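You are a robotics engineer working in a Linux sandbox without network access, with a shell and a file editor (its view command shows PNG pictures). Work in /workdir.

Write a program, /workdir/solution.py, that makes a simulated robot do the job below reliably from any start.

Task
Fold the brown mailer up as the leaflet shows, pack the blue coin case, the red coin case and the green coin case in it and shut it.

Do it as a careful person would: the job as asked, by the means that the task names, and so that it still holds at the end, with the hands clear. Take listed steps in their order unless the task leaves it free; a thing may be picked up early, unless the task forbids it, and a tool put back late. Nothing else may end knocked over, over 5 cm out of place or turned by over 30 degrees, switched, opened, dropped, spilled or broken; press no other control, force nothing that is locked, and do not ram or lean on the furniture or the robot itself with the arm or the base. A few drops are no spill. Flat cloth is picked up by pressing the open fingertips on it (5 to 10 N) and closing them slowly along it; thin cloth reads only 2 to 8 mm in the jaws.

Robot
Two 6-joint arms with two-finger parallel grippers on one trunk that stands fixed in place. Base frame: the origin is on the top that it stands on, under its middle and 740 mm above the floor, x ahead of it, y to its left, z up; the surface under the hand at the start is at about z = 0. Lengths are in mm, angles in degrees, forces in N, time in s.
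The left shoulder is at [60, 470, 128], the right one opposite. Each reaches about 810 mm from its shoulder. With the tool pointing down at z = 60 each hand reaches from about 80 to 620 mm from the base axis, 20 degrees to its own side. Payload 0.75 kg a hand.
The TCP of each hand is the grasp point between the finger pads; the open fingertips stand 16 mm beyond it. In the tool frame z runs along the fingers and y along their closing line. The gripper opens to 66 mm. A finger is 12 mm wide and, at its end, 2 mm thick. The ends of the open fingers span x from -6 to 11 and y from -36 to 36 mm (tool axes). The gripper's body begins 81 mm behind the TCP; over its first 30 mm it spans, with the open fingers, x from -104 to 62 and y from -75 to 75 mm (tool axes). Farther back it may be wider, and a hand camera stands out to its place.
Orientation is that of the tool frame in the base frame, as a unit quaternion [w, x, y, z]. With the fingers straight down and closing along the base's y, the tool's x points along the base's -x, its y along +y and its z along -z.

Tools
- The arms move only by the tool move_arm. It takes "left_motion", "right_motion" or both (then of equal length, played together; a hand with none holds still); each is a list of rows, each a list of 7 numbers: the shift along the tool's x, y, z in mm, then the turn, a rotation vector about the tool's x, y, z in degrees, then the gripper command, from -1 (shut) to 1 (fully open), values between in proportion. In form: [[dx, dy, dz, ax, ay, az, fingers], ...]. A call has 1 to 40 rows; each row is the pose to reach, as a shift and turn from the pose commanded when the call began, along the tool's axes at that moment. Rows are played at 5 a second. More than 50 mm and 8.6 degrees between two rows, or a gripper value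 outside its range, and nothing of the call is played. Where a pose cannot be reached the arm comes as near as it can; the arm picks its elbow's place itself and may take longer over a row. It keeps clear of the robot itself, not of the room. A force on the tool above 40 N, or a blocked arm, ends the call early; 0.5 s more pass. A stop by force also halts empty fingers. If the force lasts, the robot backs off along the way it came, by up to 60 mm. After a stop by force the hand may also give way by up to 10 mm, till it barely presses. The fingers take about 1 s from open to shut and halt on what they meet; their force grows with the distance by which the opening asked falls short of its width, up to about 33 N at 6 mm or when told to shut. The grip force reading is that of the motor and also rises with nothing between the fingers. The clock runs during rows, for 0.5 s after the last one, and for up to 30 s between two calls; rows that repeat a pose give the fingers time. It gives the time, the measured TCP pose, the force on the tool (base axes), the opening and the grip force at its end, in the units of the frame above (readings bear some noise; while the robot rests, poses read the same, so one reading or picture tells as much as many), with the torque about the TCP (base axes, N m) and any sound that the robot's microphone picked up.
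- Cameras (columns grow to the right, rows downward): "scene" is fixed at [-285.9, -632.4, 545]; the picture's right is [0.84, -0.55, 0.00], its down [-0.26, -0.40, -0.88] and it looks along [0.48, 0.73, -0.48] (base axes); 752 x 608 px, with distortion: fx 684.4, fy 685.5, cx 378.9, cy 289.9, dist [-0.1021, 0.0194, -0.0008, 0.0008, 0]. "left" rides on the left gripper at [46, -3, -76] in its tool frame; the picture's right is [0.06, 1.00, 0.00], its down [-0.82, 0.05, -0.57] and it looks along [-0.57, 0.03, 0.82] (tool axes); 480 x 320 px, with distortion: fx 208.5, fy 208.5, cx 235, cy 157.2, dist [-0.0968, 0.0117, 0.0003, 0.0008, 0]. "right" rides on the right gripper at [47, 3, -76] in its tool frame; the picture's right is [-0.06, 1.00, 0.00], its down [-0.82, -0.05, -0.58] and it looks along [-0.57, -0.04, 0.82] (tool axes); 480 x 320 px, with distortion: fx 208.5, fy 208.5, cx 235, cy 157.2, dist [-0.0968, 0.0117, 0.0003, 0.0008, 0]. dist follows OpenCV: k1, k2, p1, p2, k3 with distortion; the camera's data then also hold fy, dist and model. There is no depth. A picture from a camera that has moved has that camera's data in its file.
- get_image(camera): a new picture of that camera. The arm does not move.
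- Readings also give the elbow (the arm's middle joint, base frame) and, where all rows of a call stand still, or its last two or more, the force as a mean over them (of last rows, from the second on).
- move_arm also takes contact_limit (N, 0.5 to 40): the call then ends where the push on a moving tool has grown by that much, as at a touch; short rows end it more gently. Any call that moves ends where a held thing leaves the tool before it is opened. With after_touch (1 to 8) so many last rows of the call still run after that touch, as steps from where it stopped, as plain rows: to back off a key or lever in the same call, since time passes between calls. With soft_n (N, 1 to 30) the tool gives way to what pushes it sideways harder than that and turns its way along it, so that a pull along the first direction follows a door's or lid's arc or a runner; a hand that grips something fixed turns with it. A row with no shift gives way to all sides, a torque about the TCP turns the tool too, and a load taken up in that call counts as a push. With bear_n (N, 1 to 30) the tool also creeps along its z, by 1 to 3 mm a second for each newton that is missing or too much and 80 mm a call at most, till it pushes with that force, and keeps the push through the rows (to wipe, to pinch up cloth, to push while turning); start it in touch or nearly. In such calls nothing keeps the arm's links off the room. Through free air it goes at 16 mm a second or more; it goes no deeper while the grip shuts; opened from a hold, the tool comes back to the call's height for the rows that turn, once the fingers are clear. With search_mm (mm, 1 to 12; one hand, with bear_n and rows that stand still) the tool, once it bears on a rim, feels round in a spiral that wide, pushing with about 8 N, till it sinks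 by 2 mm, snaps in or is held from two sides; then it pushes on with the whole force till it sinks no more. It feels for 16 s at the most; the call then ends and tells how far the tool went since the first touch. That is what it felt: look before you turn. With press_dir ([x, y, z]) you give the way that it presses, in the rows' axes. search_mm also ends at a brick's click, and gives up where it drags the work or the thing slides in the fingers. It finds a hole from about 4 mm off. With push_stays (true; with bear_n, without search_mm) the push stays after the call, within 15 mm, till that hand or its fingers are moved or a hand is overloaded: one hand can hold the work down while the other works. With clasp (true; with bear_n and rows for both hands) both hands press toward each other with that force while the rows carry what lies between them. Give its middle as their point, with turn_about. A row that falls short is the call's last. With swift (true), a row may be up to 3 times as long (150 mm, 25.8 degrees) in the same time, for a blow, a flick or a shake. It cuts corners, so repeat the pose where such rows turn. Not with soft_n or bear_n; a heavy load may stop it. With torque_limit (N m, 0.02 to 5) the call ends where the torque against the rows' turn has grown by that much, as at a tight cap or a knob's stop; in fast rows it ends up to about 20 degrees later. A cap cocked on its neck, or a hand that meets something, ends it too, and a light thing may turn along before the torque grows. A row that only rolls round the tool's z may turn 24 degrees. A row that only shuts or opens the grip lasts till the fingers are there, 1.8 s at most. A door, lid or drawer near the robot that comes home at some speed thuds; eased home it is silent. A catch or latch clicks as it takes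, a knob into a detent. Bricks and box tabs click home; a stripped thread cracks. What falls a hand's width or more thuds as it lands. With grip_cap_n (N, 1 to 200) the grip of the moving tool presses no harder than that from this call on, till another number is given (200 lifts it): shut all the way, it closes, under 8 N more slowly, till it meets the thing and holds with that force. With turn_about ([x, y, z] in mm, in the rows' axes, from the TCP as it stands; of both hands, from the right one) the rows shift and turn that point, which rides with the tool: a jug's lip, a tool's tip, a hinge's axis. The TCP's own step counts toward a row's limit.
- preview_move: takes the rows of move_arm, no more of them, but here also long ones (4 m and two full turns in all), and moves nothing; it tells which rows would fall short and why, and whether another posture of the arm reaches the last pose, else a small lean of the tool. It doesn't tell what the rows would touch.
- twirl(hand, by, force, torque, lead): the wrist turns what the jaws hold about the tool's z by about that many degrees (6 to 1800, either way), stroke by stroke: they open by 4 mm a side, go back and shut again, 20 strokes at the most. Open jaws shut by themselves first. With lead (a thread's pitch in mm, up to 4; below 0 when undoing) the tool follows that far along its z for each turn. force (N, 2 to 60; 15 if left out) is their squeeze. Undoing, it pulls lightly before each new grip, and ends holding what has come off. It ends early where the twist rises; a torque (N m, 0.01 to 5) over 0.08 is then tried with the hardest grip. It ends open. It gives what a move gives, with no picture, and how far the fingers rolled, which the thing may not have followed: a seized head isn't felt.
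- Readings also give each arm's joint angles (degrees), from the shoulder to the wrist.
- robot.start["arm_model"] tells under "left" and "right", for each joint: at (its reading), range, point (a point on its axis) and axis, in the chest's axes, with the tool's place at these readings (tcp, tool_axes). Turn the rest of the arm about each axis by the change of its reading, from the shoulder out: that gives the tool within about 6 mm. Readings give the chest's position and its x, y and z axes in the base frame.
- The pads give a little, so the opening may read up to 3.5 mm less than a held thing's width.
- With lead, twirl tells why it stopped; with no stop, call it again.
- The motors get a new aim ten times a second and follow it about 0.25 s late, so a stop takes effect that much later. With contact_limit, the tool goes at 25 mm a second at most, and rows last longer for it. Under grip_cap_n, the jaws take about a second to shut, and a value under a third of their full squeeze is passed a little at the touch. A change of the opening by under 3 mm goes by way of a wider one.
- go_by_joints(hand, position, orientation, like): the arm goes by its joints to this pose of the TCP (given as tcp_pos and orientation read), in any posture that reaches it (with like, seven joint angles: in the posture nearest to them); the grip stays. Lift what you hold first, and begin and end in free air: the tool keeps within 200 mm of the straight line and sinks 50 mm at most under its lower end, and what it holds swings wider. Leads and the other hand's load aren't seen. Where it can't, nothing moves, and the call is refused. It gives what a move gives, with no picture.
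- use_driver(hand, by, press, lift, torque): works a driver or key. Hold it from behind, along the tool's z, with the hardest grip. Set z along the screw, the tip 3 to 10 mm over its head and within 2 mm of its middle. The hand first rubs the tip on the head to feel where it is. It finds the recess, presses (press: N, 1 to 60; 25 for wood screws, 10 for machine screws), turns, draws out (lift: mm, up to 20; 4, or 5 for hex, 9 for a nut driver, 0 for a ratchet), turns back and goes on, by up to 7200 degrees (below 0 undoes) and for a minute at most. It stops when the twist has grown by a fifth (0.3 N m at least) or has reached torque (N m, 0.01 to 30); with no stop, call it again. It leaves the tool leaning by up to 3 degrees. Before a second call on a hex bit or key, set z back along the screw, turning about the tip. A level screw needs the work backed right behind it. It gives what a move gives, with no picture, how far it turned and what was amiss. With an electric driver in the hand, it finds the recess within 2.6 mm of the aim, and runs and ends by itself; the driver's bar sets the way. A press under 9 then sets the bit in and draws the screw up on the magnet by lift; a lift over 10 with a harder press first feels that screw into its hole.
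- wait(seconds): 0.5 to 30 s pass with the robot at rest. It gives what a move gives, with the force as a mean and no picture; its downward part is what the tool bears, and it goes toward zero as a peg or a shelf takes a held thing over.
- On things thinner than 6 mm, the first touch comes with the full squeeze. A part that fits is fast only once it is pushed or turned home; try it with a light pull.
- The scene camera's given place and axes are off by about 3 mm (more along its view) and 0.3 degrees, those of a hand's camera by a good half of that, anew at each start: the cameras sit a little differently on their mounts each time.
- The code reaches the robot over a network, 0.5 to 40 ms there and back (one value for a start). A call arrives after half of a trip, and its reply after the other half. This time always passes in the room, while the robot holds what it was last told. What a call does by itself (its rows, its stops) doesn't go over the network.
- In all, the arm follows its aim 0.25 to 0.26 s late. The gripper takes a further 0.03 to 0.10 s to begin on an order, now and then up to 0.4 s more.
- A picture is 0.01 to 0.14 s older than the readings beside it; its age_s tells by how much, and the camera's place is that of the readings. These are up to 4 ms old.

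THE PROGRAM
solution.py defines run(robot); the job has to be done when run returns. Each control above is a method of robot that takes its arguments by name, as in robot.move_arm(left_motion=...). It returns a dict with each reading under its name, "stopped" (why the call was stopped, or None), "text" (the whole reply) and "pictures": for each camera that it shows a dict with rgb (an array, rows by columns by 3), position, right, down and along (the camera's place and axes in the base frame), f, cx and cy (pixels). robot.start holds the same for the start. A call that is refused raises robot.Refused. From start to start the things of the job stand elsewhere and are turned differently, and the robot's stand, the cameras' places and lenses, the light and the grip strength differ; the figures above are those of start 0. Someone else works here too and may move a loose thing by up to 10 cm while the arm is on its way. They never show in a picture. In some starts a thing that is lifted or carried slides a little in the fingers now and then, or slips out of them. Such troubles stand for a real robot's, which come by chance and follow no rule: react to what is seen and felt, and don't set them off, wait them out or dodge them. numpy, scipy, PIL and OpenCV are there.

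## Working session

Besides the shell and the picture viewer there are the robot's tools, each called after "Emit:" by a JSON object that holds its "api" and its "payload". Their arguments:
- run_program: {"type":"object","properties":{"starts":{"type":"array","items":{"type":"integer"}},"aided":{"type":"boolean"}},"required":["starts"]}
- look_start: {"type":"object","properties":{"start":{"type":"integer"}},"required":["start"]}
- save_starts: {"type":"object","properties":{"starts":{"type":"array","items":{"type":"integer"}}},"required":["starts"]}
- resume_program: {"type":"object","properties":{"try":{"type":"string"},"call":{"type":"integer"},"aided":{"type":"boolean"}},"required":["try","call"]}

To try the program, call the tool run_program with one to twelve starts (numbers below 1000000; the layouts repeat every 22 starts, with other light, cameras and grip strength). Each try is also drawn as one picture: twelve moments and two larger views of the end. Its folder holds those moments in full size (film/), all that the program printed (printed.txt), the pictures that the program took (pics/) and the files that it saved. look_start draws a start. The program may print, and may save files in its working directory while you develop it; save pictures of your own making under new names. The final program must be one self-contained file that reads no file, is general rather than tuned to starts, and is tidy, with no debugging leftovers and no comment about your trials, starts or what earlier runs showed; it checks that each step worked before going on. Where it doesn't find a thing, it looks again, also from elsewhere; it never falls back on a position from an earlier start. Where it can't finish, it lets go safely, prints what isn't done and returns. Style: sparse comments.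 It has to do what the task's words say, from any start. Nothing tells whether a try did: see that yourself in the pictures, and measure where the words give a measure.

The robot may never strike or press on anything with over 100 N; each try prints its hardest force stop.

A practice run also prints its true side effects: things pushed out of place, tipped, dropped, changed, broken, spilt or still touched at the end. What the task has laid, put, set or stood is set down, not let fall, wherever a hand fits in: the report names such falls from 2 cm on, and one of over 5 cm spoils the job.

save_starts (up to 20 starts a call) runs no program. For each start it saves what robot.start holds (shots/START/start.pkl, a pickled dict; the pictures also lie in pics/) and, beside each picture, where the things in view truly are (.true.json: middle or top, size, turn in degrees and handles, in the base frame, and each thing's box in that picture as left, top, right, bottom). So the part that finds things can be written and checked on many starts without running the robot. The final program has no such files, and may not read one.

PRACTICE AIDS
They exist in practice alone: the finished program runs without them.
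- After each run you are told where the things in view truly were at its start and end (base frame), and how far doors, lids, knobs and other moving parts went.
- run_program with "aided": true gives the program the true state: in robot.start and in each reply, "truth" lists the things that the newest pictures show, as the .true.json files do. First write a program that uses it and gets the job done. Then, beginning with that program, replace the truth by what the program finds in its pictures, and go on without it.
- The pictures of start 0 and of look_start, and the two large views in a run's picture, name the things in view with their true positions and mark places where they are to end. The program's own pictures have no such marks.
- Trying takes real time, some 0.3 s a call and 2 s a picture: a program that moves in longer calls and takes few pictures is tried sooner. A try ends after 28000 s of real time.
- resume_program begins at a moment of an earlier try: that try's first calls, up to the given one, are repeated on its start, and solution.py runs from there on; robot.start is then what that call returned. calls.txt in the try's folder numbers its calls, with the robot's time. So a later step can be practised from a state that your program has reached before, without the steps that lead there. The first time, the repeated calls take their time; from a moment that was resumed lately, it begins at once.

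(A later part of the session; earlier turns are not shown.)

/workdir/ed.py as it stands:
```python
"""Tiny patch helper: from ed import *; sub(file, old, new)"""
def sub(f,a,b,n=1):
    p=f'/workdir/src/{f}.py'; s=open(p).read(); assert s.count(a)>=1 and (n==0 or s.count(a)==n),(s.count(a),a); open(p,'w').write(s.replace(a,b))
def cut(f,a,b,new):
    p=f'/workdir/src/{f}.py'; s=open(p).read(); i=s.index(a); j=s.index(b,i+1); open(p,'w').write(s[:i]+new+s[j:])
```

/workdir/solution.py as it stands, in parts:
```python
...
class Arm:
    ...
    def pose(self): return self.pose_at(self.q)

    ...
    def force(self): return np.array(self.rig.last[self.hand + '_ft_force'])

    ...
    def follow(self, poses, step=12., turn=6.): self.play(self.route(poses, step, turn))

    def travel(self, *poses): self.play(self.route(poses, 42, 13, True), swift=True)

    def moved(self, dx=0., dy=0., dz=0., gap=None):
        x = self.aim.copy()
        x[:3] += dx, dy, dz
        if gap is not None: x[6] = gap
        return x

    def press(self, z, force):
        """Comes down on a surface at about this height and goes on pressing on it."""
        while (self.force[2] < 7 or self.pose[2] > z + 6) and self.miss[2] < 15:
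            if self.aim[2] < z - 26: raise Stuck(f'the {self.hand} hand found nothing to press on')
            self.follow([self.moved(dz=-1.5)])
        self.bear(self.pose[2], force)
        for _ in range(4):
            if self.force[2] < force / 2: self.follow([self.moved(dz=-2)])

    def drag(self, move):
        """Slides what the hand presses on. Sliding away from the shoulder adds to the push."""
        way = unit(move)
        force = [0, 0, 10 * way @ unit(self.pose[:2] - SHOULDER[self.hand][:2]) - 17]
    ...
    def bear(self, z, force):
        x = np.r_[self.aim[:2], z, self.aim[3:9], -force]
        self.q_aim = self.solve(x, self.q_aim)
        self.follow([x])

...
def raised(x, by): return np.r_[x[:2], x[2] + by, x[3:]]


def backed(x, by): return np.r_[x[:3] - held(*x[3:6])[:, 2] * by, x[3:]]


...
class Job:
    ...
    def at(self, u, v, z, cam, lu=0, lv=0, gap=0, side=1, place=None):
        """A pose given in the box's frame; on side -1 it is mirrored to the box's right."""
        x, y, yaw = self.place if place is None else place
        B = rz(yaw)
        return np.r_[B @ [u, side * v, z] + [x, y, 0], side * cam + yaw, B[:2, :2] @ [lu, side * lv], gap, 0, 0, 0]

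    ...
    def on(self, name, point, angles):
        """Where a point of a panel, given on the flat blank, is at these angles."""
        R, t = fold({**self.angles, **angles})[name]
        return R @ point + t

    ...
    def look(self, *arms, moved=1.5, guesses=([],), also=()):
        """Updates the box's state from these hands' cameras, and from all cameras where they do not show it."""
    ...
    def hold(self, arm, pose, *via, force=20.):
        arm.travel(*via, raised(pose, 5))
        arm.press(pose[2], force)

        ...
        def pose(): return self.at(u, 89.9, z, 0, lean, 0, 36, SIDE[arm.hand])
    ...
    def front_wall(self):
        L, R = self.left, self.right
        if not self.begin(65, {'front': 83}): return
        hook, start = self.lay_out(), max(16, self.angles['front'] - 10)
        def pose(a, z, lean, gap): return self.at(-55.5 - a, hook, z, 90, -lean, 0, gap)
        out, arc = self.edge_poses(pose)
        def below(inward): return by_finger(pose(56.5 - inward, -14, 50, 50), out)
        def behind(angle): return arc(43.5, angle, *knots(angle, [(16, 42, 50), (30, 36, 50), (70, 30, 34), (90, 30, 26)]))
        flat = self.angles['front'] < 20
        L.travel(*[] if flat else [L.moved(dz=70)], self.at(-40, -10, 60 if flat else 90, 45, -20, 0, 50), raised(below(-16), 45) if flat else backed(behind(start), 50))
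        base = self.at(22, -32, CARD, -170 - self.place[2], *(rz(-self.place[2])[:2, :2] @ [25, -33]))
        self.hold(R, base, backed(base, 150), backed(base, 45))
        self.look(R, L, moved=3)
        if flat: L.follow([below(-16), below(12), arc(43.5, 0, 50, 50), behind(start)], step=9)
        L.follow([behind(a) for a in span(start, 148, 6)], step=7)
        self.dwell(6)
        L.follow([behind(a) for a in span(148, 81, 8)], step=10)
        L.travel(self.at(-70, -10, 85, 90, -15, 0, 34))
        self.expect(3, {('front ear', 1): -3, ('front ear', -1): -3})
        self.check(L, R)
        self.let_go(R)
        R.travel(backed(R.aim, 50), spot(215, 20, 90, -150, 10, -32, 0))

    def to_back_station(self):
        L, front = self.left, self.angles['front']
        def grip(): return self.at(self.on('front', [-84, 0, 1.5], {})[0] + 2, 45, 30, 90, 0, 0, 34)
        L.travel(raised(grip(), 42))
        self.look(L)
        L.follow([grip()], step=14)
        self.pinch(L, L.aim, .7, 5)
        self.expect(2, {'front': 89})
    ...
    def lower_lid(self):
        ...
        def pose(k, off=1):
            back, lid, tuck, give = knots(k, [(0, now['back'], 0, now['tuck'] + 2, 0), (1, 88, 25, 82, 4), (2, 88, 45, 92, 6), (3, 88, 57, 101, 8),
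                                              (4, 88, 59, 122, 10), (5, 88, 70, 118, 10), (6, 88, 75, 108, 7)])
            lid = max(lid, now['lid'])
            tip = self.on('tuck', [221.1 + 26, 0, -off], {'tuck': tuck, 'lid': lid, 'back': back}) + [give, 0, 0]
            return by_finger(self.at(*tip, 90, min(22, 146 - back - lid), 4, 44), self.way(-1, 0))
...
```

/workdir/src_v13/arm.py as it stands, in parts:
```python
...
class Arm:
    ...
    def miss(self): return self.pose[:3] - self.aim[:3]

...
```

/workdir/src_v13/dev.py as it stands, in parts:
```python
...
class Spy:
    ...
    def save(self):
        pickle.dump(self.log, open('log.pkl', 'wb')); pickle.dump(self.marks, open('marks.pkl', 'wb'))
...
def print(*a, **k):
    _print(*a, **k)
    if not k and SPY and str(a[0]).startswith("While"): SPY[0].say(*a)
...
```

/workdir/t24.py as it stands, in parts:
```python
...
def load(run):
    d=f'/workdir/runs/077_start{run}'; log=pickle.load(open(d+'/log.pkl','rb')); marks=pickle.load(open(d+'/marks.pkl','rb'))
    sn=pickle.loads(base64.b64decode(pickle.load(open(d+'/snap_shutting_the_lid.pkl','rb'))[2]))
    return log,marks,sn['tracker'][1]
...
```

```bash
cd /workdir; python3 - <<'EOF'
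from PIL import Image
import glob
fs=['runs/079_start160/pics/%s.png'%n for n in ('056_right','057_left','065_left','066_right','071_left','086_left')]
im=Image.new('RGB',(1440,640))
for i,f in enumerate(fs): im.paste(Image.open(f),(480*(i%3),320*(i//3)))
im.save('v/b.png')
EOF
ls runs/079_start160/film
```

```text
00_0s.png
01_15s.png
02_26s.png
03_46s.png
04_58s.png
05_74s.png
06_87s.png
07_98s.png
08_116s.png
09_144s.png
10_162s.png
11_177s.png
```

View /workdir/v/b.png

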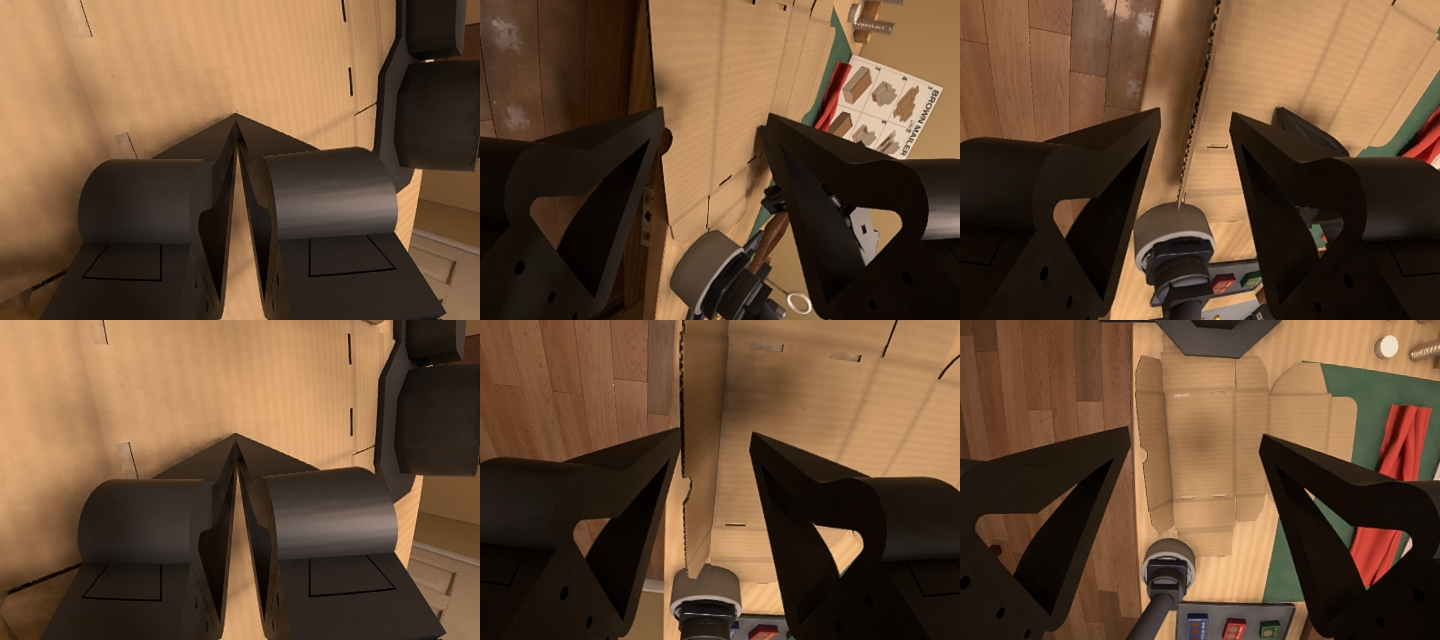

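```bash
cd /workdir; cat > t26.py <<'EOF'
import pickle,glob,numpy as np
for d in sorted(glob.glob('runs/07[78]_*')):
    log=pickle.load(open(d+'/log.pkl','rb')); marks=pickle.load(open(d+'/marks.pkl','rb'))
    n=[m[0] for m in marks if m[1]=='front_wall'][0]
    F=[round(log[k][2]['right_ft_force'][2]) for k in range(n-9,n-1) if 'right_motion' in log[k][1]]
    held=[l for l in open(d+'/notes.txt') if 'front held' in l or 'check<front_wall' in l]
    import re
    print(d[5:],F,[re.findall(r'front=\S+',l) for l in held[:2]], re.findall(r'r miss.*',held[0]))
EOF
python3 t26.py; tail -45 runs/079_start164/calls.txt | tr '\n' ';'; ls runs/079_start164/pics/*.png | tail -14 | xargs -n1 basename | tr '\n' ' '
```

```text
077_start138 [8, 13, 14, 14, 15, 4, 8, 18] [['front=139'], ['front=81']] ['r miss[1.3 0.7 3.8] F[2 2 18] g0.1']
077_start140 [2, 2, 4, 4, 6, 6, 11, 15] [['front=142'], ['front=83']] ['r miss[-0.2 0.5 -0.1] F[-0 7 15] g0.0']
077_start144 [2, 2, 3, 3, 6, 6, 10, 16] [['front=140'], ['front=82']] ['r miss[2.2 0.4 -0.1] F[4 3 16] g0.0']
077_start145 [2, 2, 2, 2, 3, 5, 7, 16] [['front=140'], ['front=82']] ['r miss[-0.5 0.6 -0.2] F[3 4 16] g0.2']
077_start146 [0, 2, 2, 2, 3, 5, 9, 17] [['front=141'], ['front=82']] ['r miss[-0.8 3.4 -0.3] F[2 2 16] g0.1']
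077_start147 [1, 2, 2, 3, 5, 5, 7, 15] [['front=142'], ['front=83']] ['r miss[1.2 -0.4 -0.5] F[-0 7 15] g0.0']
077_start148 [1, 3, 2, 4, 8, 13] [['front=144'], ['front=84']] ['r miss[-0.4 1.7 -0.1] F[1 5 15] g0.0']
077_start149 [2, 2, 3, 3, 4, 7, 14] [['front=143'], ['front=83']] ['r miss[0.4 1 -0.2] F[0 5 15] g0.0']
077_start150 [2, 2, 3, 3, 7, 13] [['front=141'], ['front=82']] ['r miss[0.9 2.4 0.3] F[-1 6 14] g0.0']
077_start151 [2, 2, 2, 3, 4, 7, 7, 16] [['front=141'], ['front=82']] ['r miss[-0.6 0.7 -0.3] F[1 6 17] g0.0']
077_start152 [2, 3, 2, 3, 4, 6, 9, 11] [['front=143'], ['front=83']] ['r miss[0.1 0.9 -0.4] F[3 7 14] g0.1']
077_start153 [3, 2, 3, 3, 4, 5, 10, 15] [['front=144'], ['front=84']] ['r miss[-1.7 -0.9 -0.1] F[-0 7 17] g0.0']
078_start138 [7, 10, 11, 11, 10, 12, 5, 11] [['front=118'], ['front=68']] ['r miss[10.8 -3.5 1.9] F[5 -2 10] g0.2']
078_start140 [2, 2, 2, 4, 5, 6, 11, 16] [['front=142'], ['front=83']] ['r miss[-0.2 0.4 -0.1] F[-1 7 16] g0.0']
078_start144 [2, 2, 3, 3, 7, 7, 9, 15] [['front=141'], ['front=82']] ['r miss[1.7 0.3 -0.4] F[5 4 17] g0.1']
078_start145 [2, 2, 2, 2, 4, 4, 7, 16] [['front=140'], ['front=81']] ['r miss[0.2 0.8 -0.1] F[1 1 16] g0.2']
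078_start146 [2, 2, 3, 4, 6, 7, 11, 15] [['front=141'], ['front=82']] ['r miss[-0.6 2.4 -0.3] F[6 6 17] g0.0']
078_start147 [2, 3, 2, 3, 5, 5, 8, 16] [['front=143'], ['front=83']] ['r miss[1 -0.2 -0.3] F[1 7 16] g0.0']
078_start148 [1, 3, 4, 5, 5, 10, 14] [['front=144'], ['front=84']] ['r miss[-0.2 0.9 -0.2] F[1 5 16] g0.0']
078_start149 [2, 3, 2, 5, 4, 6, 8, 13] [['front=144'], ['front=84']] ['r miss[0.1 0.6 -0.3] F[1 2 15] g0.0']
078_start150 [2, 4, 3, 4, 8, 14] [['front=142'], ['front=83']] ['r miss[0.6 -0.3 -0.3] F[1 6 15] g0.0']
078_start151 [2, 1, 1, 3, 3, 5, 7, 16] [['front=141'], ['front=82']] ['r miss[-0.4 0.5 -0.1] F[2 3 16] g0.0']
078_start152 [3, 2, 3, 4, 5, 7, 8, 14] [['front=143'], ['front=83']] ['r miss[1 0.7 -0.2] F[3 8 15] g0.0']
078_start153 [2, 2, 4, 4, 6, 6, 8, 16] [['front=145'], ['front=84']] ['r miss[-1.5 -1.3 -0.2] F[1 4 18] g0.0']
333 515.0 s move_arm;334 516.8 s move_arm;335 517.5 s move_arm;336 519.1 s move_arm;337 520.1 s move_arm;338 521.6 s move_arm;339 523.6 s move_arm;340 526.0 s go_by_joints;341 527.6 s move_arm;342 528.9 s go_by_joints;343 530.8 s move_arm;344 530.8 s get_image;345 542.8 s move_arm;346 544.7 s move_arm;347 544.7 s get_image;348 546.7 s move_arm;349 546.7 s get_image;350 546.9 s get_image;351 549.5 s move_arm;352 552.1 s move_arm;353 554.2 s move_arm;354 554.3 s get_image;355 557.3 s move_arm;356 559.5 s move_arm;357 559.5 s get_image;358 559.5 s get_image;359 562.4 s move_arm;360 564.2 s move_arm;361 565.1 s move_arm;362 567.3 s move_arm;363 570.8 s wait;364 572.4 s move_arm;365 574.1 s move_arm;366 576.0 s move_arm;367 581.6 s wait;368 582.9 s move_arm;369 584.3 s move_arm;370 585.6 s move_arm;371 589.2 s wait;372 591.1 s move_arm;373 591.1 s get_image;374 593.1 s move_arm;375 593.1 s get_image;376 593.2 s get_image;377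 596.0 s move_arm;364_left.png 372_left.png 374_left.png 375_right.png 387_left.png 391_left.png 393_scene.png 394_left.png 398_right.png 401_left.png 402_right.png 418_left.png 420_scene.png 421_left.png 
```

```bash
cd /workdir; python3 - <<'EOF'
from PIL import Image
fs=['runs/079_start164/pics/%s.png'%n for n in ('374_left','375_right','387_left','391_left','394_left')]
im=Image.new('RGB',(1440,640))
for i,f in enumerate(fs): im.paste(Image.open(f),(480*(i%3),320*(i//3)))
im.paste(Image.open('runs/079_start164/pics/393_scene.png').crop((200,180,560,420)).resize((480,320)),(960,320))
im.save('v/b.png')
EOF
sed -n 325,336p runs/079_start164/calls.txt | tr '\n' ';'; ls runs/079_start164/film
```

```text
325 500.8 s move_arm;326 503.3 s wait;327 505.2 s move_arm;328 507.6 s move_arm;329 507.6 s get_image;330 510.2 s move_arm;331 510.3 s get_image;332 510.3 s get_image;333 515.0 s move_arm;334 516.8 s move_arm;335 517.5 s move_arm;336 519.1 s move_arm;00_0s.png
01_36s.png
02_59s.png
03_99s.png
04_129s.png
05_178s.png
06_223s.png
07_307s.png
08_364s.png
09_480s.png
10_547s.png
11_596s.png
```

View /workdir/v/b.png

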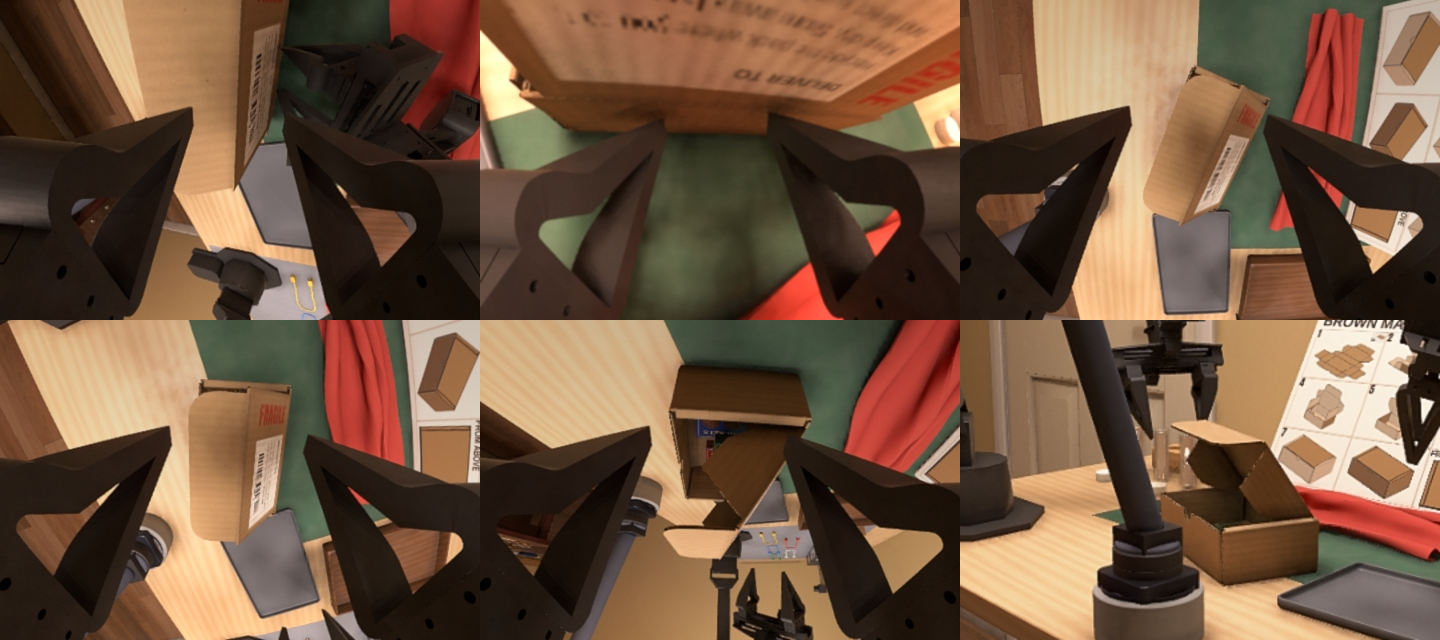

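```bash
cd /workdir; python3 - <<'EOF'
from ed import *
sub('job', "(4, 88, 59, 122, 10), (5, 88, 70, 118, 10), (6, 88, 75, 108, 7)", "(4, 88, 59, 125, 11), (5, 88, 70, 121, 11), (6, 88, 75, 108, 7)")
sub('arm', """        self.bear(self.pose[2], force)
        for _ in range(4):
            if self.force[2] < force / 2: self.follow([self.moved(dz=-2)])
""", """        self.bear(self.pose[2], force)
        self.firm(force / 2)

    def firm(self, force):
        for _ in range(4):
            if self.force[2] < force: self.follow([self.moved(dz=-2)])
""")
sub('job', """        self.hold(R, base, backed(base, 150), backed(base, 45))
""", """        self.hold(R, base, backed(base, 150), backed(base, 45))
        R.firm(16)
""")
sub('job', """        def grip(): return self.at(self.on('front', [-84, 0, 1.5], {})[0] + 2, 45, 30, 90, 0, 0, 34)
        L.travel(raised(grip(), 42))
        self.look(L)
        L.follow([grip()], step=14)
""", """        def over(r, z): return self.at(self.on('front', [-55.5 - r, 0, 1.5], {})[0] + 2, 45, z, 90, 0, 0, 34)
        L.travel(over(45, 72))
        self.look(L)
        L.follow([over(54, 62), over(54, 44), over(28.5, 30)], step=14)
""")
EOF
timeout 250 python3 fake.py start=20 lim=6 2>&1 | grep -E "to_back|front_wall|ERROR|TROUBLE|GAVE|Error" | cut -c1-200; ./final.py; cp -r src src_v14; cp solution.py sol_v14.py; diff sol_v13.py sol_v14.py
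```

```text
  t=87 front_wall<attempt  n=12 L:table=3@5
unused: []
1772 lines; longest 191 ; dev words: ['.log', '.log']
753a754,756
>         self.firm(force / 2)
> 
>     def firm(self, force):
755c758
<             if self.force[2] < force / 2: self.follow([self.moved(dz=-2)])
---
>             if self.force[2] < force: self.follow([self.moved(dz=-2)])
1172a1176
>         R.firm(16)
1186,1187c1190,1191
<         def grip(): return self.at(self.on('front', [-84, 0, 1.5], {})[0] + 2, 45, 30, 90, 0, 0, 34)
<         L.travel(raised(grip(), 42))
---
>         def over(r, z): return self.at(self.on('front', [-55.5 - r, 0, 1.5], {})[0] + 2, 45, z, 90, 0, 0, 34)
>         L.travel(over(45, 72))
1189c1193
<         L.follow([grip()], step=14)
---
>         L.follow([over(54, 62), over(54, 44), over(28.5, 30)], step=14)
1656c1660
<                                               (4, 88, 59, 122, 10), (5, 88, 70, 118, 10), (6, 88, 75, 108, 7)])
---
>                                               (4, 88, 59, 125, 11), (5, 88, 70, 121, 11), (6, 88, 75, 108, 7)])
```

Emit:
{"api": "run_program", "payload": {"starts": [166,167,168,169,170,171,172,173,174,175,182,204]}}

```text
start 166: the program ran to its end; ended at 566 s after 356 calls; force stops 0; side effects: none; picture: runs/080_start166/film.png
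truly, at the start (base frame, mm): brown mailer middle [90.0, 258.0, 2.0], turned -64.0 degrees; blue coin case middle [56.0, -153.0, 12.0], turned -89.0 degrees; red coin case middle [141.0, -156.0, 12.0], turned -97.0 degrees; green coin case middle [226.0, -160.0, 12.0], turned -86.0 degrees; full nickel tube middle [415.0, 513.0, 42.0], turned 90.0 degrees; brown mailer right inner wall middle [172.0, 90.0, 2.0], turned to 0.0 degrees (shut 90.0, open 0.0); full nickel tube middle [415.0, 575.0, 42.0], turned 90.0 degrees; white push cap middle [350.0, 513.0, 7.0], turned 90.0 degrees; brown mailer right wall top middle [158.0, 118.0, 2.0], turned to 0.0 degrees (shut 90.0, open 0.0); white push cap middle [350.0, 575.0, 7.0], turned 90.0 degrees; full nickel tube middle [415.0, 638.0, 42.0], turned 90.0 degrees; brown mailer right back ear middle [215.0, 191.0, 2.0], turned to 0.0 degrees (shut 90.0, open 0.0); brown mailer tuck flap middle [312.0, 366.0, 2.0], turned to -0.0 degrees (shut 90.0, open 0.0); brown mailer right outer wall middle [144.0, 147.0, 2.0], turned to -0.0 degrees (shut 90.0, open 0.0); oak tube rack middle [490.0, 575.0, 18.0], turned -90.0 degrees; grey goods tray middle [141.0, -156.0, 6.0], turned -92.0 degrees
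truly, at the end (base frame, mm): brown mailer middle [196.0, 120.0, 2.0], turned -110.0 degrees; brown mailer back wall middle [249.0, 101.0, 31.0], turned to 88.3 degrees (shut 90.0, open 0.0); brown mailer lid middle [199.0, 118.0, 59.0], turned to 92.3 degrees (shut 90.0, open 0.0); brown mailer right back ear middle [196.0, 24.0, 30.0], turned to 89.5 degrees (shut 90.0, open 0.0); brown mailer right lid wing middle [172.0, 44.0, 38.0], turned to 97.0 degrees (shut 90.0, open 0.0); brown mailer right wall top middle [166.0, 35.0, 60.0], turned to 80.2 degrees (shut 90.0, open 0.0); brown mailer right inner wall middle [167.0, 38.0, 32.0], turned to 99.0 degrees (shut 90.0, open 0.0); brown mailer right outer wall middle [165.0, 32.0, 31.0], turned to 89.6 degrees (shut 90.0, open 0.0); brown mailer left lid wing middle [225.0, 193.0, 38.0], turned to 97.0 degrees (shut 90.0, open 0.0); brown mailer left wall top middle [226.0, 205.0, 60.0], turned to 81.3 degrees (shut 90.0, open 0.0); brown mailer left inner wall middle [225.0, 201.0, 32.0], turned to 97.9 degrees (shut 90.0, open 0.0); brown mailer left outer wall middle [228.0, 208.0, 31.0], turned to 89.6 degrees (shut 90.0, open 0.0); brown mailer tuck flap middle [148.0, 137.0, 33.0], turned to 86.8 degrees (shut 90.0, open 0.0); brown mailer front wall middle [143.0, 139.0, 30.0], turned to 87.2 degrees (shut 90.0, open 0.0); red cloth middle [432.0, 230.0, 10.0], its own corners [[387.0, 423.0, 1.0], [374.0, 38.0, 1.0], [503.0, 37.0, 1.0], [478.0, 425.0, 2.0]], 41% lying open; brown tray middle [460.0, -130.0, 15.0], turned -90.0 degrees
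truly, parts that move: brown mailer right inner wall turns from 90 (shut) to 0 (open) degrees: 0 at the start, 0 to 114.3 on the way, 99 at the end; brown mailer right wall top turns from 90 (shut) to 0 (open) degrees: 0 at the start, 0 to 90.8 on the way, 80.2 at the end; brown mailer right back ear turns from 90 (shut) to 0 (open) degrees: 0 at the start, -27.8 to 154.9 on the way, 89.5 at the end; brown mailer tuck flap turns from 90 (shut) to 0 (open) degrees: -0 at the start, -0 to 117.3 on the way, 86.8 at the end; brown mailer right outer wall turns from 90 (shut) to 0 (open) degrees: -0 at the start, -0.9 to 90.6 on the way, 89.6 at the end; brown mailer front wall turns from 90 (shut) to 0 (open) degrees: 0 at the start, 0 to 141.1 on the way, 87.2 at the end; brown mailer back wall turns from 90 (shut) to 0 (open) degrees: -0 at the start, -0 to 148 on the way, 88.3 at the end; brown mailer left outer wall turns from 90 (shut) to 0 (open) degrees: -0 at the start, -0 to 90.5 on the way, 89.6 at the end
The mailer is folded, packed and shut.

start 167: the program ran to its end; ended at 564 s after 356 calls; force stops 0; side effects: none; picture: runs/080_start167/film.png
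truly, at the start (base frame, mm): brown mailer middle [93.0, 196.0, 2.0], turned -73.0 degrees; blue coin case middle [211.0, -319.0, 12.0], turned 55.0 degrees; brown mailer inside top [96.0, 197.0, 3.0], turned -73.0 degrees; red coin case middle [144.0, -266.0, 12.0], turned 47.0 degrees; green coin case middle [78.0, -213.0, 12.0], turned 58.0 degrees; brown mailer right back ear middle [205.0, 111.0, 2.0], turned to 0.0 degrees (shut 90.0, open 0.0); brown mailer right lid wing middle [284.0, 147.0, 2.0], turned to 0.0 degrees (shut 90.0, open 0.0); brown mailer right inner wall middle [147.0, 18.0, 2.0], turned to 0.0 degrees (shut 90.0, open 0.0); brown tray middle [460.0, -230.0, 15.0], turned -90.0 degrees; brown mailer right wall top middle [138.0, 48.0, 2.0], turned to 0.0 degrees (shut 90.0, open 0.0); red cloth middle [432.0, 130.0, 10.0], its own corners [[387.0, 323.0, 1.0], [374.0, -62.0, 1.0], [503.0, -63.0, 1.0], [478.0, 325.0, 2.0]], 41% lying open; brown mailer right outer wall middle [128.0, 79.0, 2.0], turned to -0.0 degrees (shut 90.0, open 0.0); grey goods tray middle [144.0, -266.0, 6.0], turned 52.0 degrees; brown mailer lid middle [253.0, 245.0, 2.0], turned to -0.0 degrees (shut 90.0, open 0.0); brown mailer back wall middle [174.0, 221.0, 2.0], turned to -0.0 degrees (shut 90.0, open 0.0); ring light middle [465.0, -480.0, 126.0], turned -90.0 degrees
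truly, at the end (base frame, mm): brown mailer back wall middle [261.0, 103.0, 31.0], turned to 88.6 degrees (shut 90.0, open 0.0); brown mailer lid middle [210.0, 120.0, 59.0], turned to 91.6 degrees (shut 90.0, open 0.0); brown mailer right lid wing middle [184.0, 45.0, 38.0], turned to 96.7 degrees (shut 90.0, open 0.0); brown mailer right wall top middle [179.0, 35.0, 60.0], turned to 82.3 degrees (shut 90.0, open 0.0); brown mailer right inner wall middle [180.0, 39.0, 32.0], turned to 96.9 degrees (shut 90.0, open 0.0); brown mailer right outer wall middle [178.0, 32.0, 31.0], turned to 89.5 degrees (shut 90.0, open 0.0); brown mailer left lid wing middle [235.0, 195.0, 38.0], turned to 96.8 degrees (shut 90.0, open 0.0); red cloth middle [432.0, 130.0, 10.0], its own corners [[387.0, 323.0, 1.0], [374.0, -62.0, 1.0], [503.0, -63.0, 1.0], [478.0, 325.0, 2.0]], 41% lying open; brown mailer left wall top middle [236.0, 206.0, 60.0], turned to 82.3 degrees (shut 90.0, open 0.0); brown mailer left inner wall middle [235.0, 203.0, 32.0], turned to 97.0 degrees (shut 90.0, open 0.0); brown mailer left outer wall middle [237.0, 209.0, 31.0], turned to 89.5 degrees (shut 90.0, open 0.0); brown mailer tuck flap middle [158.0, 137.0, 34.0], turned to 87.4 degrees (shut 90.0, open 0.0); brown mailer front wall middle [153.0, 139.0, 30.0], turned to 86.9 degrees (shut 90.0, open 0.0); leaflet middle [607.0, 104.0, 133.0], turned -90.0 degrees; white push cap middle [350.0, 413.0, 7.0], turned 90.0 degrees; full nickel tube middle [415.0, 413.0, 42.0], turned 90.0 degrees
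truly, parts that move: brown mailer right back ear turns from 90 (shut) to 0 (open) degrees: 0 at the start, -24.3 to 159.9 on the way, 89.5 at the end; brown mailer right lid wing turns from 90 (shut) to 0 (open) degrees: 0 at the start, -0.1 to 167.5 on the way, 96.7 at the end; brown mailer right inner wall turns from 90 (shut) to 0 (open) degrees: 0 at the start, 0 to 112.5 on the way, 96.9 at the end; brown mailer right wall top turns from 90 (shut) to 0 (open) degrees: 0 at the start, 0 to 92.1 on the way, 82.3 at the end; brown mailer right outer wall turns from 90 (shut) to 0 (open) degrees: -0 at the start, -0.1 to 90.6 on the way, 89.5 at the end; brown mailer lid turns from 90 (shut) to 0 (open) degrees: -0 at the start, -0.1 to 91.6 on the way, 91.6 at the end; brown mailer back wall turns from 90 (shut) to 0 (open) degrees: -0 at the start, -0 to 146.6 on the way, 88.6 at the end; brown mailer left outer wall turns from 90 (shut) to 0 (open) degrees: -0 at the start, -0 to 90.5 on the way, 89.5 at the end
The mailer is folded, packed and shut.

start 168: the program ran to its end; ended at 553 s after 355 calls; force stops 0; side effects: none; picture: runs/080_start168/film.png
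truly, at the start (base frame, mm): brown mailer middle [58.0, 242.0, 2.0], turned -54.0 degrees; blue coin case middle [213.0, -137.0, 12.0], turned 98.0 degrees; red coin case middle [128.0, -144.0, 12.0], turned 90.0 degrees; green coin case middle [44.0, -151.0, 12.0], turned 101.0 degrees; microphone middle [465.0, -480.0, 96.0], turned -90.0 degrees; ring light middle [465.0, -380.0, 126.0], turned -90.0 degrees; red plug middle [336.0, -479.0, 6.0], turned 0.0 degrees; red plug middle [290.0, -479.0, 6.0], turned 0.0 degrees; yellow lead middle [225.0, -482.0, 3.0]; yellow plug middle [248.0, -356.0, 6.0], turned 0.0 degrees; full nickel tube middle [415.0, 512.0, 42.0], turned 90.0 degrees; white push cap middle [350.0, 512.0, 7.0], turned 90.0 degrees; brown mailer tuck flap middle [258.0, 386.0, 2.0], turned to -0.0 degrees (shut 90.0, open 0.0); full nickel tube middle [415.0, 575.0, 42.0], turned 90.0 degrees; red cloth middle [432.0, 230.0, 10.0], its own corners [[387.0, 423.0, 1.0], [374.0, 37.0, 1.0], [503.0, 37.0, 1.0], [478.0, 425.0, 2.0]], 41% lying open; white push cap middle [350.0, 575.0, 7.0], turned 90.0 degrees
truly, at the end (base frame, mm): brown mailer back wall middle [261.0, 103.0, 31.0], turned to 87.8 degrees (shut 90.0, open 0.0); brown mailer lid middle [211.0, 122.0, 59.0], turned to 93.0 degrees (shut 90.0, open 0.0); brown mailer right back ear middle [207.0, 27.0, 30.0], turned to 89.5 degrees (shut 90.0, open 0.0); brown mailer right lid wing middle [183.0, 47.0, 38.0], turned to 95.5 degrees (shut 90.0, open 0.0); brown mailer right wall top middle [177.0, 38.0, 60.0], turned to 78.9 degrees (shut 90.0, open 0.0); brown mailer right inner wall middle [178.0, 42.0, 32.0], turned to 100.2 degrees (shut 90.0, open 0.0); brown mailer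 right outer wall middle [175.0, 35.0, 31.0], turned to 89.6 degrees (shut 90.0, open 0.0); brown mailer left lid wing middle [238.0, 196.0, 38.0], turned to 97.4 degrees (shut 90.0, open 0.0); brown mailer left wall top middle [238.0, 208.0, 60.0], turned to 80.3 degrees (shut 90.0, open 0.0); brown mailer left inner wall middle [237.0, 204.0, 32.0], turned to 98.9 degrees (shut 90.0, open 0.0); brown mailer left outer wall middle [240.0, 211.0, 31.0], turned to 89.6 degrees (shut 90.0, open 0.0); brown mailer tuck flap middle [159.0, 140.0, 33.0], turned to 86.1 degrees (shut 90.0, open 0.0); brown mailer front wall middle [154.0, 142.0, 30.0], turned to 87.5 degrees (shut 90.0, open 0.0); red cloth middle [432.0, 230.0, 10.0], its own corners [[387.0, 423.0, 1.0], [374.0, 37.0, 1.0], [503.0, 37.0, 1.0], [478.0, 425.0, 2.0]], 41% lying open; brown tray middle [460.0, -130.0, 15.0], turned -90.0 degrees; grey goods tray middle [128.0, -144.0, 6.0], turned 95.0 degrees
truly, parts that move: brown mailer tuck flap turns from 90 (shut) to 0 (open) degrees: -0 at the start, -0 to 109.5 on the way, 86.1 at the end; brown mailer back wall turns from 90 (shut) to 0 (open) degrees: -0 at the start, -0 to 148.3 on the way, 87.8 at the end; brown mailer right outer wall turns from 90 (shut) to 0 (open) degrees: -0 at the start, -1.7 to 90.5 on the way, 89.6 at the end; brown mailer right back ear turns from 90 (shut) to 0 (open) degrees: 0 at the start, -28.3 to 152.7 on the way, 89.5 at the end; brown mailer front wall turns from 90 (shut) to 0 (open) degrees: 0 at the start, 0 to 141.5 on the way, 87.5 at the end; brown mailer right wall top turns from 90 (shut) to 0 (open) degrees: 0 at the start, 0 to 95 on the way, 78.9 at the end; brown mailer lid turns from 90 (shut) to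 0 (open) degrees: -0 at the start, -0 to 93 on the way, 93 at the end; brown mailer right inner wall turns from 90 (shut) to 0 (open) degrees: 0 at the start, 0 to 119.3 on the way, 100.2 at the end
The mailer is folded, packed and shut.

start 169: the program ran to its end; ended at 584 s after 376 calls; force stops 0; side effects: none; picture: runs/080_start169/film.png
truly, at the start (base frame, mm): brown mailer middle [59.0, 179.0, 2.0], turned -101.0 degrees; blue coin case middle [59.0, -228.0, 12.0], turned -98.0 degrees; red coin case middle [142.0, -244.0, 12.0], turned -106.0 degrees; green coin case middle [226.0, -259.0, 12.0], turned -95.0 degrees; brown mailer right lid wing middle [204.0, 45.0, 2.0], turned to 0.0 degrees (shut 90.0, open 0.0); brown mailer tuck flap middle [301.0, 130.0, 2.0], turned to -0.0 degrees (shut 90.0, open 0.0); brown mailer lid middle [223.0, 146.0, 2.0], turned to -0.0 degrees (shut 90.0, open 0.0); brown mailer right back ear middle [118.0, 51.0, 2.0], turned to 0.0 degrees (shut 90.0, open 0.0); red cloth middle [432.0, 130.0, 10.0], its own corners [[387.0, 323.0, 1.0], [374.0, -62.0, 1.0], [503.0, -63.0, 1.0], [478.0, 325.0, 2.0]], 41% lying open; brown mailer back wall middle [142.0, 162.0, 2.0], turned to -0.0 degrees (shut 90.0, open 0.0); brown tray middle [460.0, -230.0, 15.0], turned -90.0 degrees; ring light middle [465.0, -480.0, 126.0], turned -90.0 degrees; brown mailer left lid wing middle [244.0, 247.0, 2.0], turned to 0.0 degrees (shut 90.0, open 0.0); brown mailer right outer wall middle [35.0, 59.0, 2.0], turned to -0.0 degrees (shut 90.0, open 0.0); yellow plug middle [248.0, -456.0, 6.0], turned 0.0 degrees; brown mailer right inner wall middle [22.0, -4.0, 2.0], turned to 0.0 degrees (shut 90.0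, open 0.0)
truly, at the end (base frame, mm): brown mailer middle [201.0, 128.0, 2.0], turned -110.0 degrees; brown mailer back wall middle [254.0, 109.0, 31.0], turned to 88.1 degrees (shut 90.0, open 0.0); brown mailer lid middle [204.0, 126.0, 60.0], turned to 91.9 degrees (shut 90.0, open 0.0); brown mailer right back ear middle [201.0, 32.0, 30.0], turned to 89.5 degrees (shut 90.0, open 0.0); brown mailer right lid wing middle [177.0, 52.0, 38.0], turned to 96.6 degrees (shut 90.0, open 0.0); brown mailer right wall top middle [171.0, 43.0, 60.0], turned to 79.4 degrees (shut 90.0, open 0.0); brown mailer right inner wall middle [172.0, 46.0, 32.0], turned to 99.7 degrees (shut 90.0, open 0.0); brown mailer right outer wall middle [170.0, 40.0, 31.0], turned to 89.6 degrees (shut 90.0, open 0.0); brown mailer left lid wing middle [230.0, 202.0, 38.0], turned to 96.6 degrees (shut 90.0, open 0.0); brown mailer left wall top middle [231.0, 213.0, 60.0], turned to 80.7 degrees (shut 90.0, open 0.0); red cloth middle [432.0, 130.0, 10.0], its own corners [[387.0, 323.0, 1.0], [374.0, -62.0, 1.0], [503.0, -63.0, 1.0], [478.0, 325.0, 2.0]], 41% lying open; brown mailer left inner wall middle [230.0, 209.0, 32.0], turned to 98.5 degrees (shut 90.0, open 0.0); brown mailer left outer wall middle [232.0, 216.0, 31.0], turned to 89.6 degrees (shut 90.0, open 0.0); brown mailer tuck flap middle [153.0, 145.0, 34.0], turned to 87.0 degrees (shut 90.0, open 0.0); brown mailer front wall middle [147.0, 147.0, 30.0], turned to 86.8 degrees (shut 90.0, open 0.0); white push cap middle [350.0, 413.0, 7.0], turned 90.0 degrees
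truly, parts that move: brown mailer right lid wing turns from 90 (shut) to 0 (open) degrees: 0 at the start, -0.8 to 167.3 on the way, 96.6 at the end; brown mailer tuck flap turns from 90 (shut) to 0 (open) degrees: -0 at the start, -0 to 107.7 on the way, 87 at the end; brown mailer lid turns from 90 (shut) to 0 (open) degrees: -0 at the start, -0 to 92 on the way, 91.9 at the end; brown mailer right back ear turns from 90 (shut) to 0 (open) degrees: 0 at the start, -27.8 to 152.7 on the way, 89.5 at the end; brown mailer back wall turns from 90 (shut) to 0 (open) degrees: -0 at the start, -0 to 148 on the way, 88.1 at the end; brown mailer left lid wing turns from 90 (shut) to 0 (open) degrees: 0 at the start, -0.3 to 167.1 on the way, 96.6 at the end; brown mailer right outer wall turns from 90 (shut) to 0 (open) degrees: -0 at the start, -0.4 to 90.5 on the way, 89.6 at the end; brown mailer right inner wall turns from 90 (shut) to 0 (open) degrees: 0 at the start, 0 to 112.8 on the way, 99.7 at the end
Letting go: the green coin case is not where it was.
The mailer is folded, packed and shut.

start 170: the program ran to its end; ended at 691 s after 444 calls; force stops 1, the hardest at 40 N; side effects: none; picture: runs/080_start170/film.png
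truly, at the start (base frame, mm): brown mailer middle [129.0, 183.0, 2.0], turned -99.0 degrees; blue coin case middle [196.0, -314.0, 12.0], turned 24.0 degrees; brown mailer inside top [133.0, 182.0, 3.0], turned -99.0 degrees; red coin case middle [166.0, -235.0, 12.0], turned 16.0 degrees; green coin case middle [135.0, -156.0, 12.0], turned 27.0 degrees; brown mailer tuck flap middle [373.0, 146.0, 3.0], turned to 0.1 degrees (shut 90.0, open 0.0); brown mailer lid middle [295.0, 157.0, 2.0], turned to 0.4 degrees (shut 90.0, open 0.0); brown mailer right lid wing middle [280.0, 55.0, 2.0], turned to -0.0 degrees (shut 90.0, open 0.0); red cloth middle [431.0, 130.0, 10.0], its own corners [[387.0, 323.0, 1.0], [374.0, -62.0, 1.0], [503.0, -63.0, 1.0], [478.0, 325.0, 2.0]], 41% lying open; brown tray middle [460.0, -230.0, 15.0], turned -90.0 degrees; brown mailer back wall middle [213.0, 170.0, 2.0], turned to 0.2 degrees (shut 90.0, open 0.0); brown mailer right back ear middle [194.0, 57.0, 2.0], turned to -0.0 degrees (shut 90.0, open 0.0); brown mailer left lid wing middle [311.0, 259.0, 2.0], turned to -0.0 degrees (shut 90.0, open 0.0); grey goods tray middle [166.0, -235.0, 6.0], turned 21.0 degrees; brown mailer left back ear middle [229.0, 283.0, 2.0], turned to -0.0 degrees (shut 90.0, open 0.0); yellow plug middle [248.0, -456.0, 6.0], turned 0.0 degrees
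truly, at the end (base frame, mm): brown mailer middle [196.0, 124.0, 2.0], turned -108.0 degrees; brown mailer back wall middle [249.0, 107.0, 31.0], turned to 89.4 degrees (shut 90.0, open 0.0); brown mailer lid middle [198.0, 123.0, 58.0], turned to 92.3 degrees (shut 90.0, open 0.0); brown mailer right lid wing middle [173.0, 48.0, 37.0], turned to 98.0 degrees (shut 90.0, open 0.0); brown mailer right wall top middle [168.0, 38.0, 60.0], turned to 80.0 degrees (shut 90.0, open 0.0); brown mailer right inner wall middle [169.0, 42.0, 32.0], turned to 99.2 degrees (shut 90.0, open 0.0); brown mailer right outer wall middle [167.0, 35.0, 31.0], turned to 89.6 degrees (shut 90.0, open 0.0); brown mailer left lid wing middle [222.0, 198.0, 37.0], turned to 98.3 degrees (shut 90.0, open 0.0); brown mailer left wall top middle [224.0, 210.0, 60.0], turned to 80.7 degrees (shut 90.0, open 0.0); brown mailer left inner wall middle [223.0, 206.0, 32.0], turned to 98.5 degrees (shut 90.0, open 0.0); brown mailer left outer wall middle [225.0, 213.0, 31.0], turned to 89.6 degrees (shut 90.0, open 0.0); brown mailer tuck flap middle [146.0, 140.0, 31.0], turned to 87.0 degrees (shut 90.0, open 0.0); red cloth middle [443.0, 135.0, 10.0], its own corners [[352.0, 266.0, 9.0], [384.0, -27.0, 2.0], [499.0, -63.0, 1.0], [496.0, 324.0, 2.0]], 42% lying open; brown mailer front wall middle [142.0, 142.0, 30.0], turned to 87.7 degrees (shut 90.0, open 0.0); white push cap middle [350.0, 412.0, 7.0], turned 90.0 degrees; full nickel tube middle [415.0, 412.0, 42.0], turned 90.0 degrees
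truly, parts that move: brown mailer tuck flap turns from 90 (shut) to 0 (open) degrees: 0.1 at the start, -1.8 to 115.5 on the way, 87 at the end; brown mailer lid turns from 90 (shut) to 0 (open) degrees: 0.4 at the start, 0.1 to 92.3 on the way, 92.3 at the end; brown mailer right lid wing turns from 90 (shut) to 0 (open) degrees: -0 at the start, -0.1 to 169.7 on the way, 98 at the end; brown mailer back wall turns from 90 (shut) to 0 (open) degrees: 0.2 at the start, 0 to 149.2 on the way, 89.4 at the end; brown mailer right back ear turns from 90 (shut) to 0 (open) degrees: -0 at the start, -31.3 to 158.2 on the way, 89.5 at the end; brown mailer left lid wing turns from 90 (shut) to 0 (open) degrees: -0 at the start, -0 to 170.1 on the way, 98.3 at the end; brown mailer left back ear turns from 90 (shut) to 0 (open) degrees: -0 at the start, -13.2 to 169.1 on the way, 89.5 at the end; brown mailer front wall turns from 90 (shut) to 0 (open) degrees: -0 at the start, -0 to 144.3 on the way, 87.7 at the end
Letting go: stopped in row 2 (right hand): the force on the tool passed its limit at 40 N (the readings are from after the stop); the commanded pose is now the measured one.
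Letting go: the red coin case is not where it was.
The mailer is folded, packed and shut.

start 171: the program ran to its end; ended at 650 s after 435 calls; force stops 1, the hardest at 40 N; side effects: none; picture: runs/080_start171/film.png
truly, at the start (base frame, mm): brown mailer middle [136.0, 144.0, 2.0], turned -104.0 degrees; blue coin case middle [247.0, -248.0, 12.0], turned 97.0 degrees; brown mailer inside top [140.0, 143.0, 3.0], turned -104.0 degrees; red coin case middle [162.0, -253.0, 12.0], turned 89.0 degrees; green coin case middle [77.0, -258.0, 12.0], turned 100.0 degrees; brown mailer tuck flap middle [376.0, 86.0, 3.0], turned to 0.1 degrees (shut 90.0, open 0.0); red cloth middle [432.0, 80.0, 10.0], its own corners [[387.0, 273.0, 1.0], [374.0, -113.0, 1.0], [503.0, -113.0, 1.0], [478.0, 275.0, 2.0]], 41% lying open; brown mailer right lid wing middle [276.0, 4.0, 2.0], turned to -0.0 degrees (shut 90.0, open 0.0); ring light middle [465.0, -530.0, 126.0], turned -90.0 degrees; brown mailer lid middle [299.0, 105.0, 2.0], turned to 0.4 degrees (shut 90.0, open 0.0); brown mailer right back ear middle [190.0, 13.0, 2.0], turned to -0.0 degrees (shut 90.0, open 0.0); brown mailer back wall middle [219.0, 124.0, 2.0], turned to 0.2 degrees (shut 90.0, open 0.0); brown mailer left lid wing middle [324.0, 205.0, 2.0], turned to -0.0 degrees (shut 90.0, open 0.0); brown tray middle [460.0, -280.0, 15.0], turned -90.0 degrees; yellow plug middle [248.0, -506.0, 6.0], turned 0.0 degrees; microphone middle [465.0, -630.0, 96.0], turned -90.0 degrees
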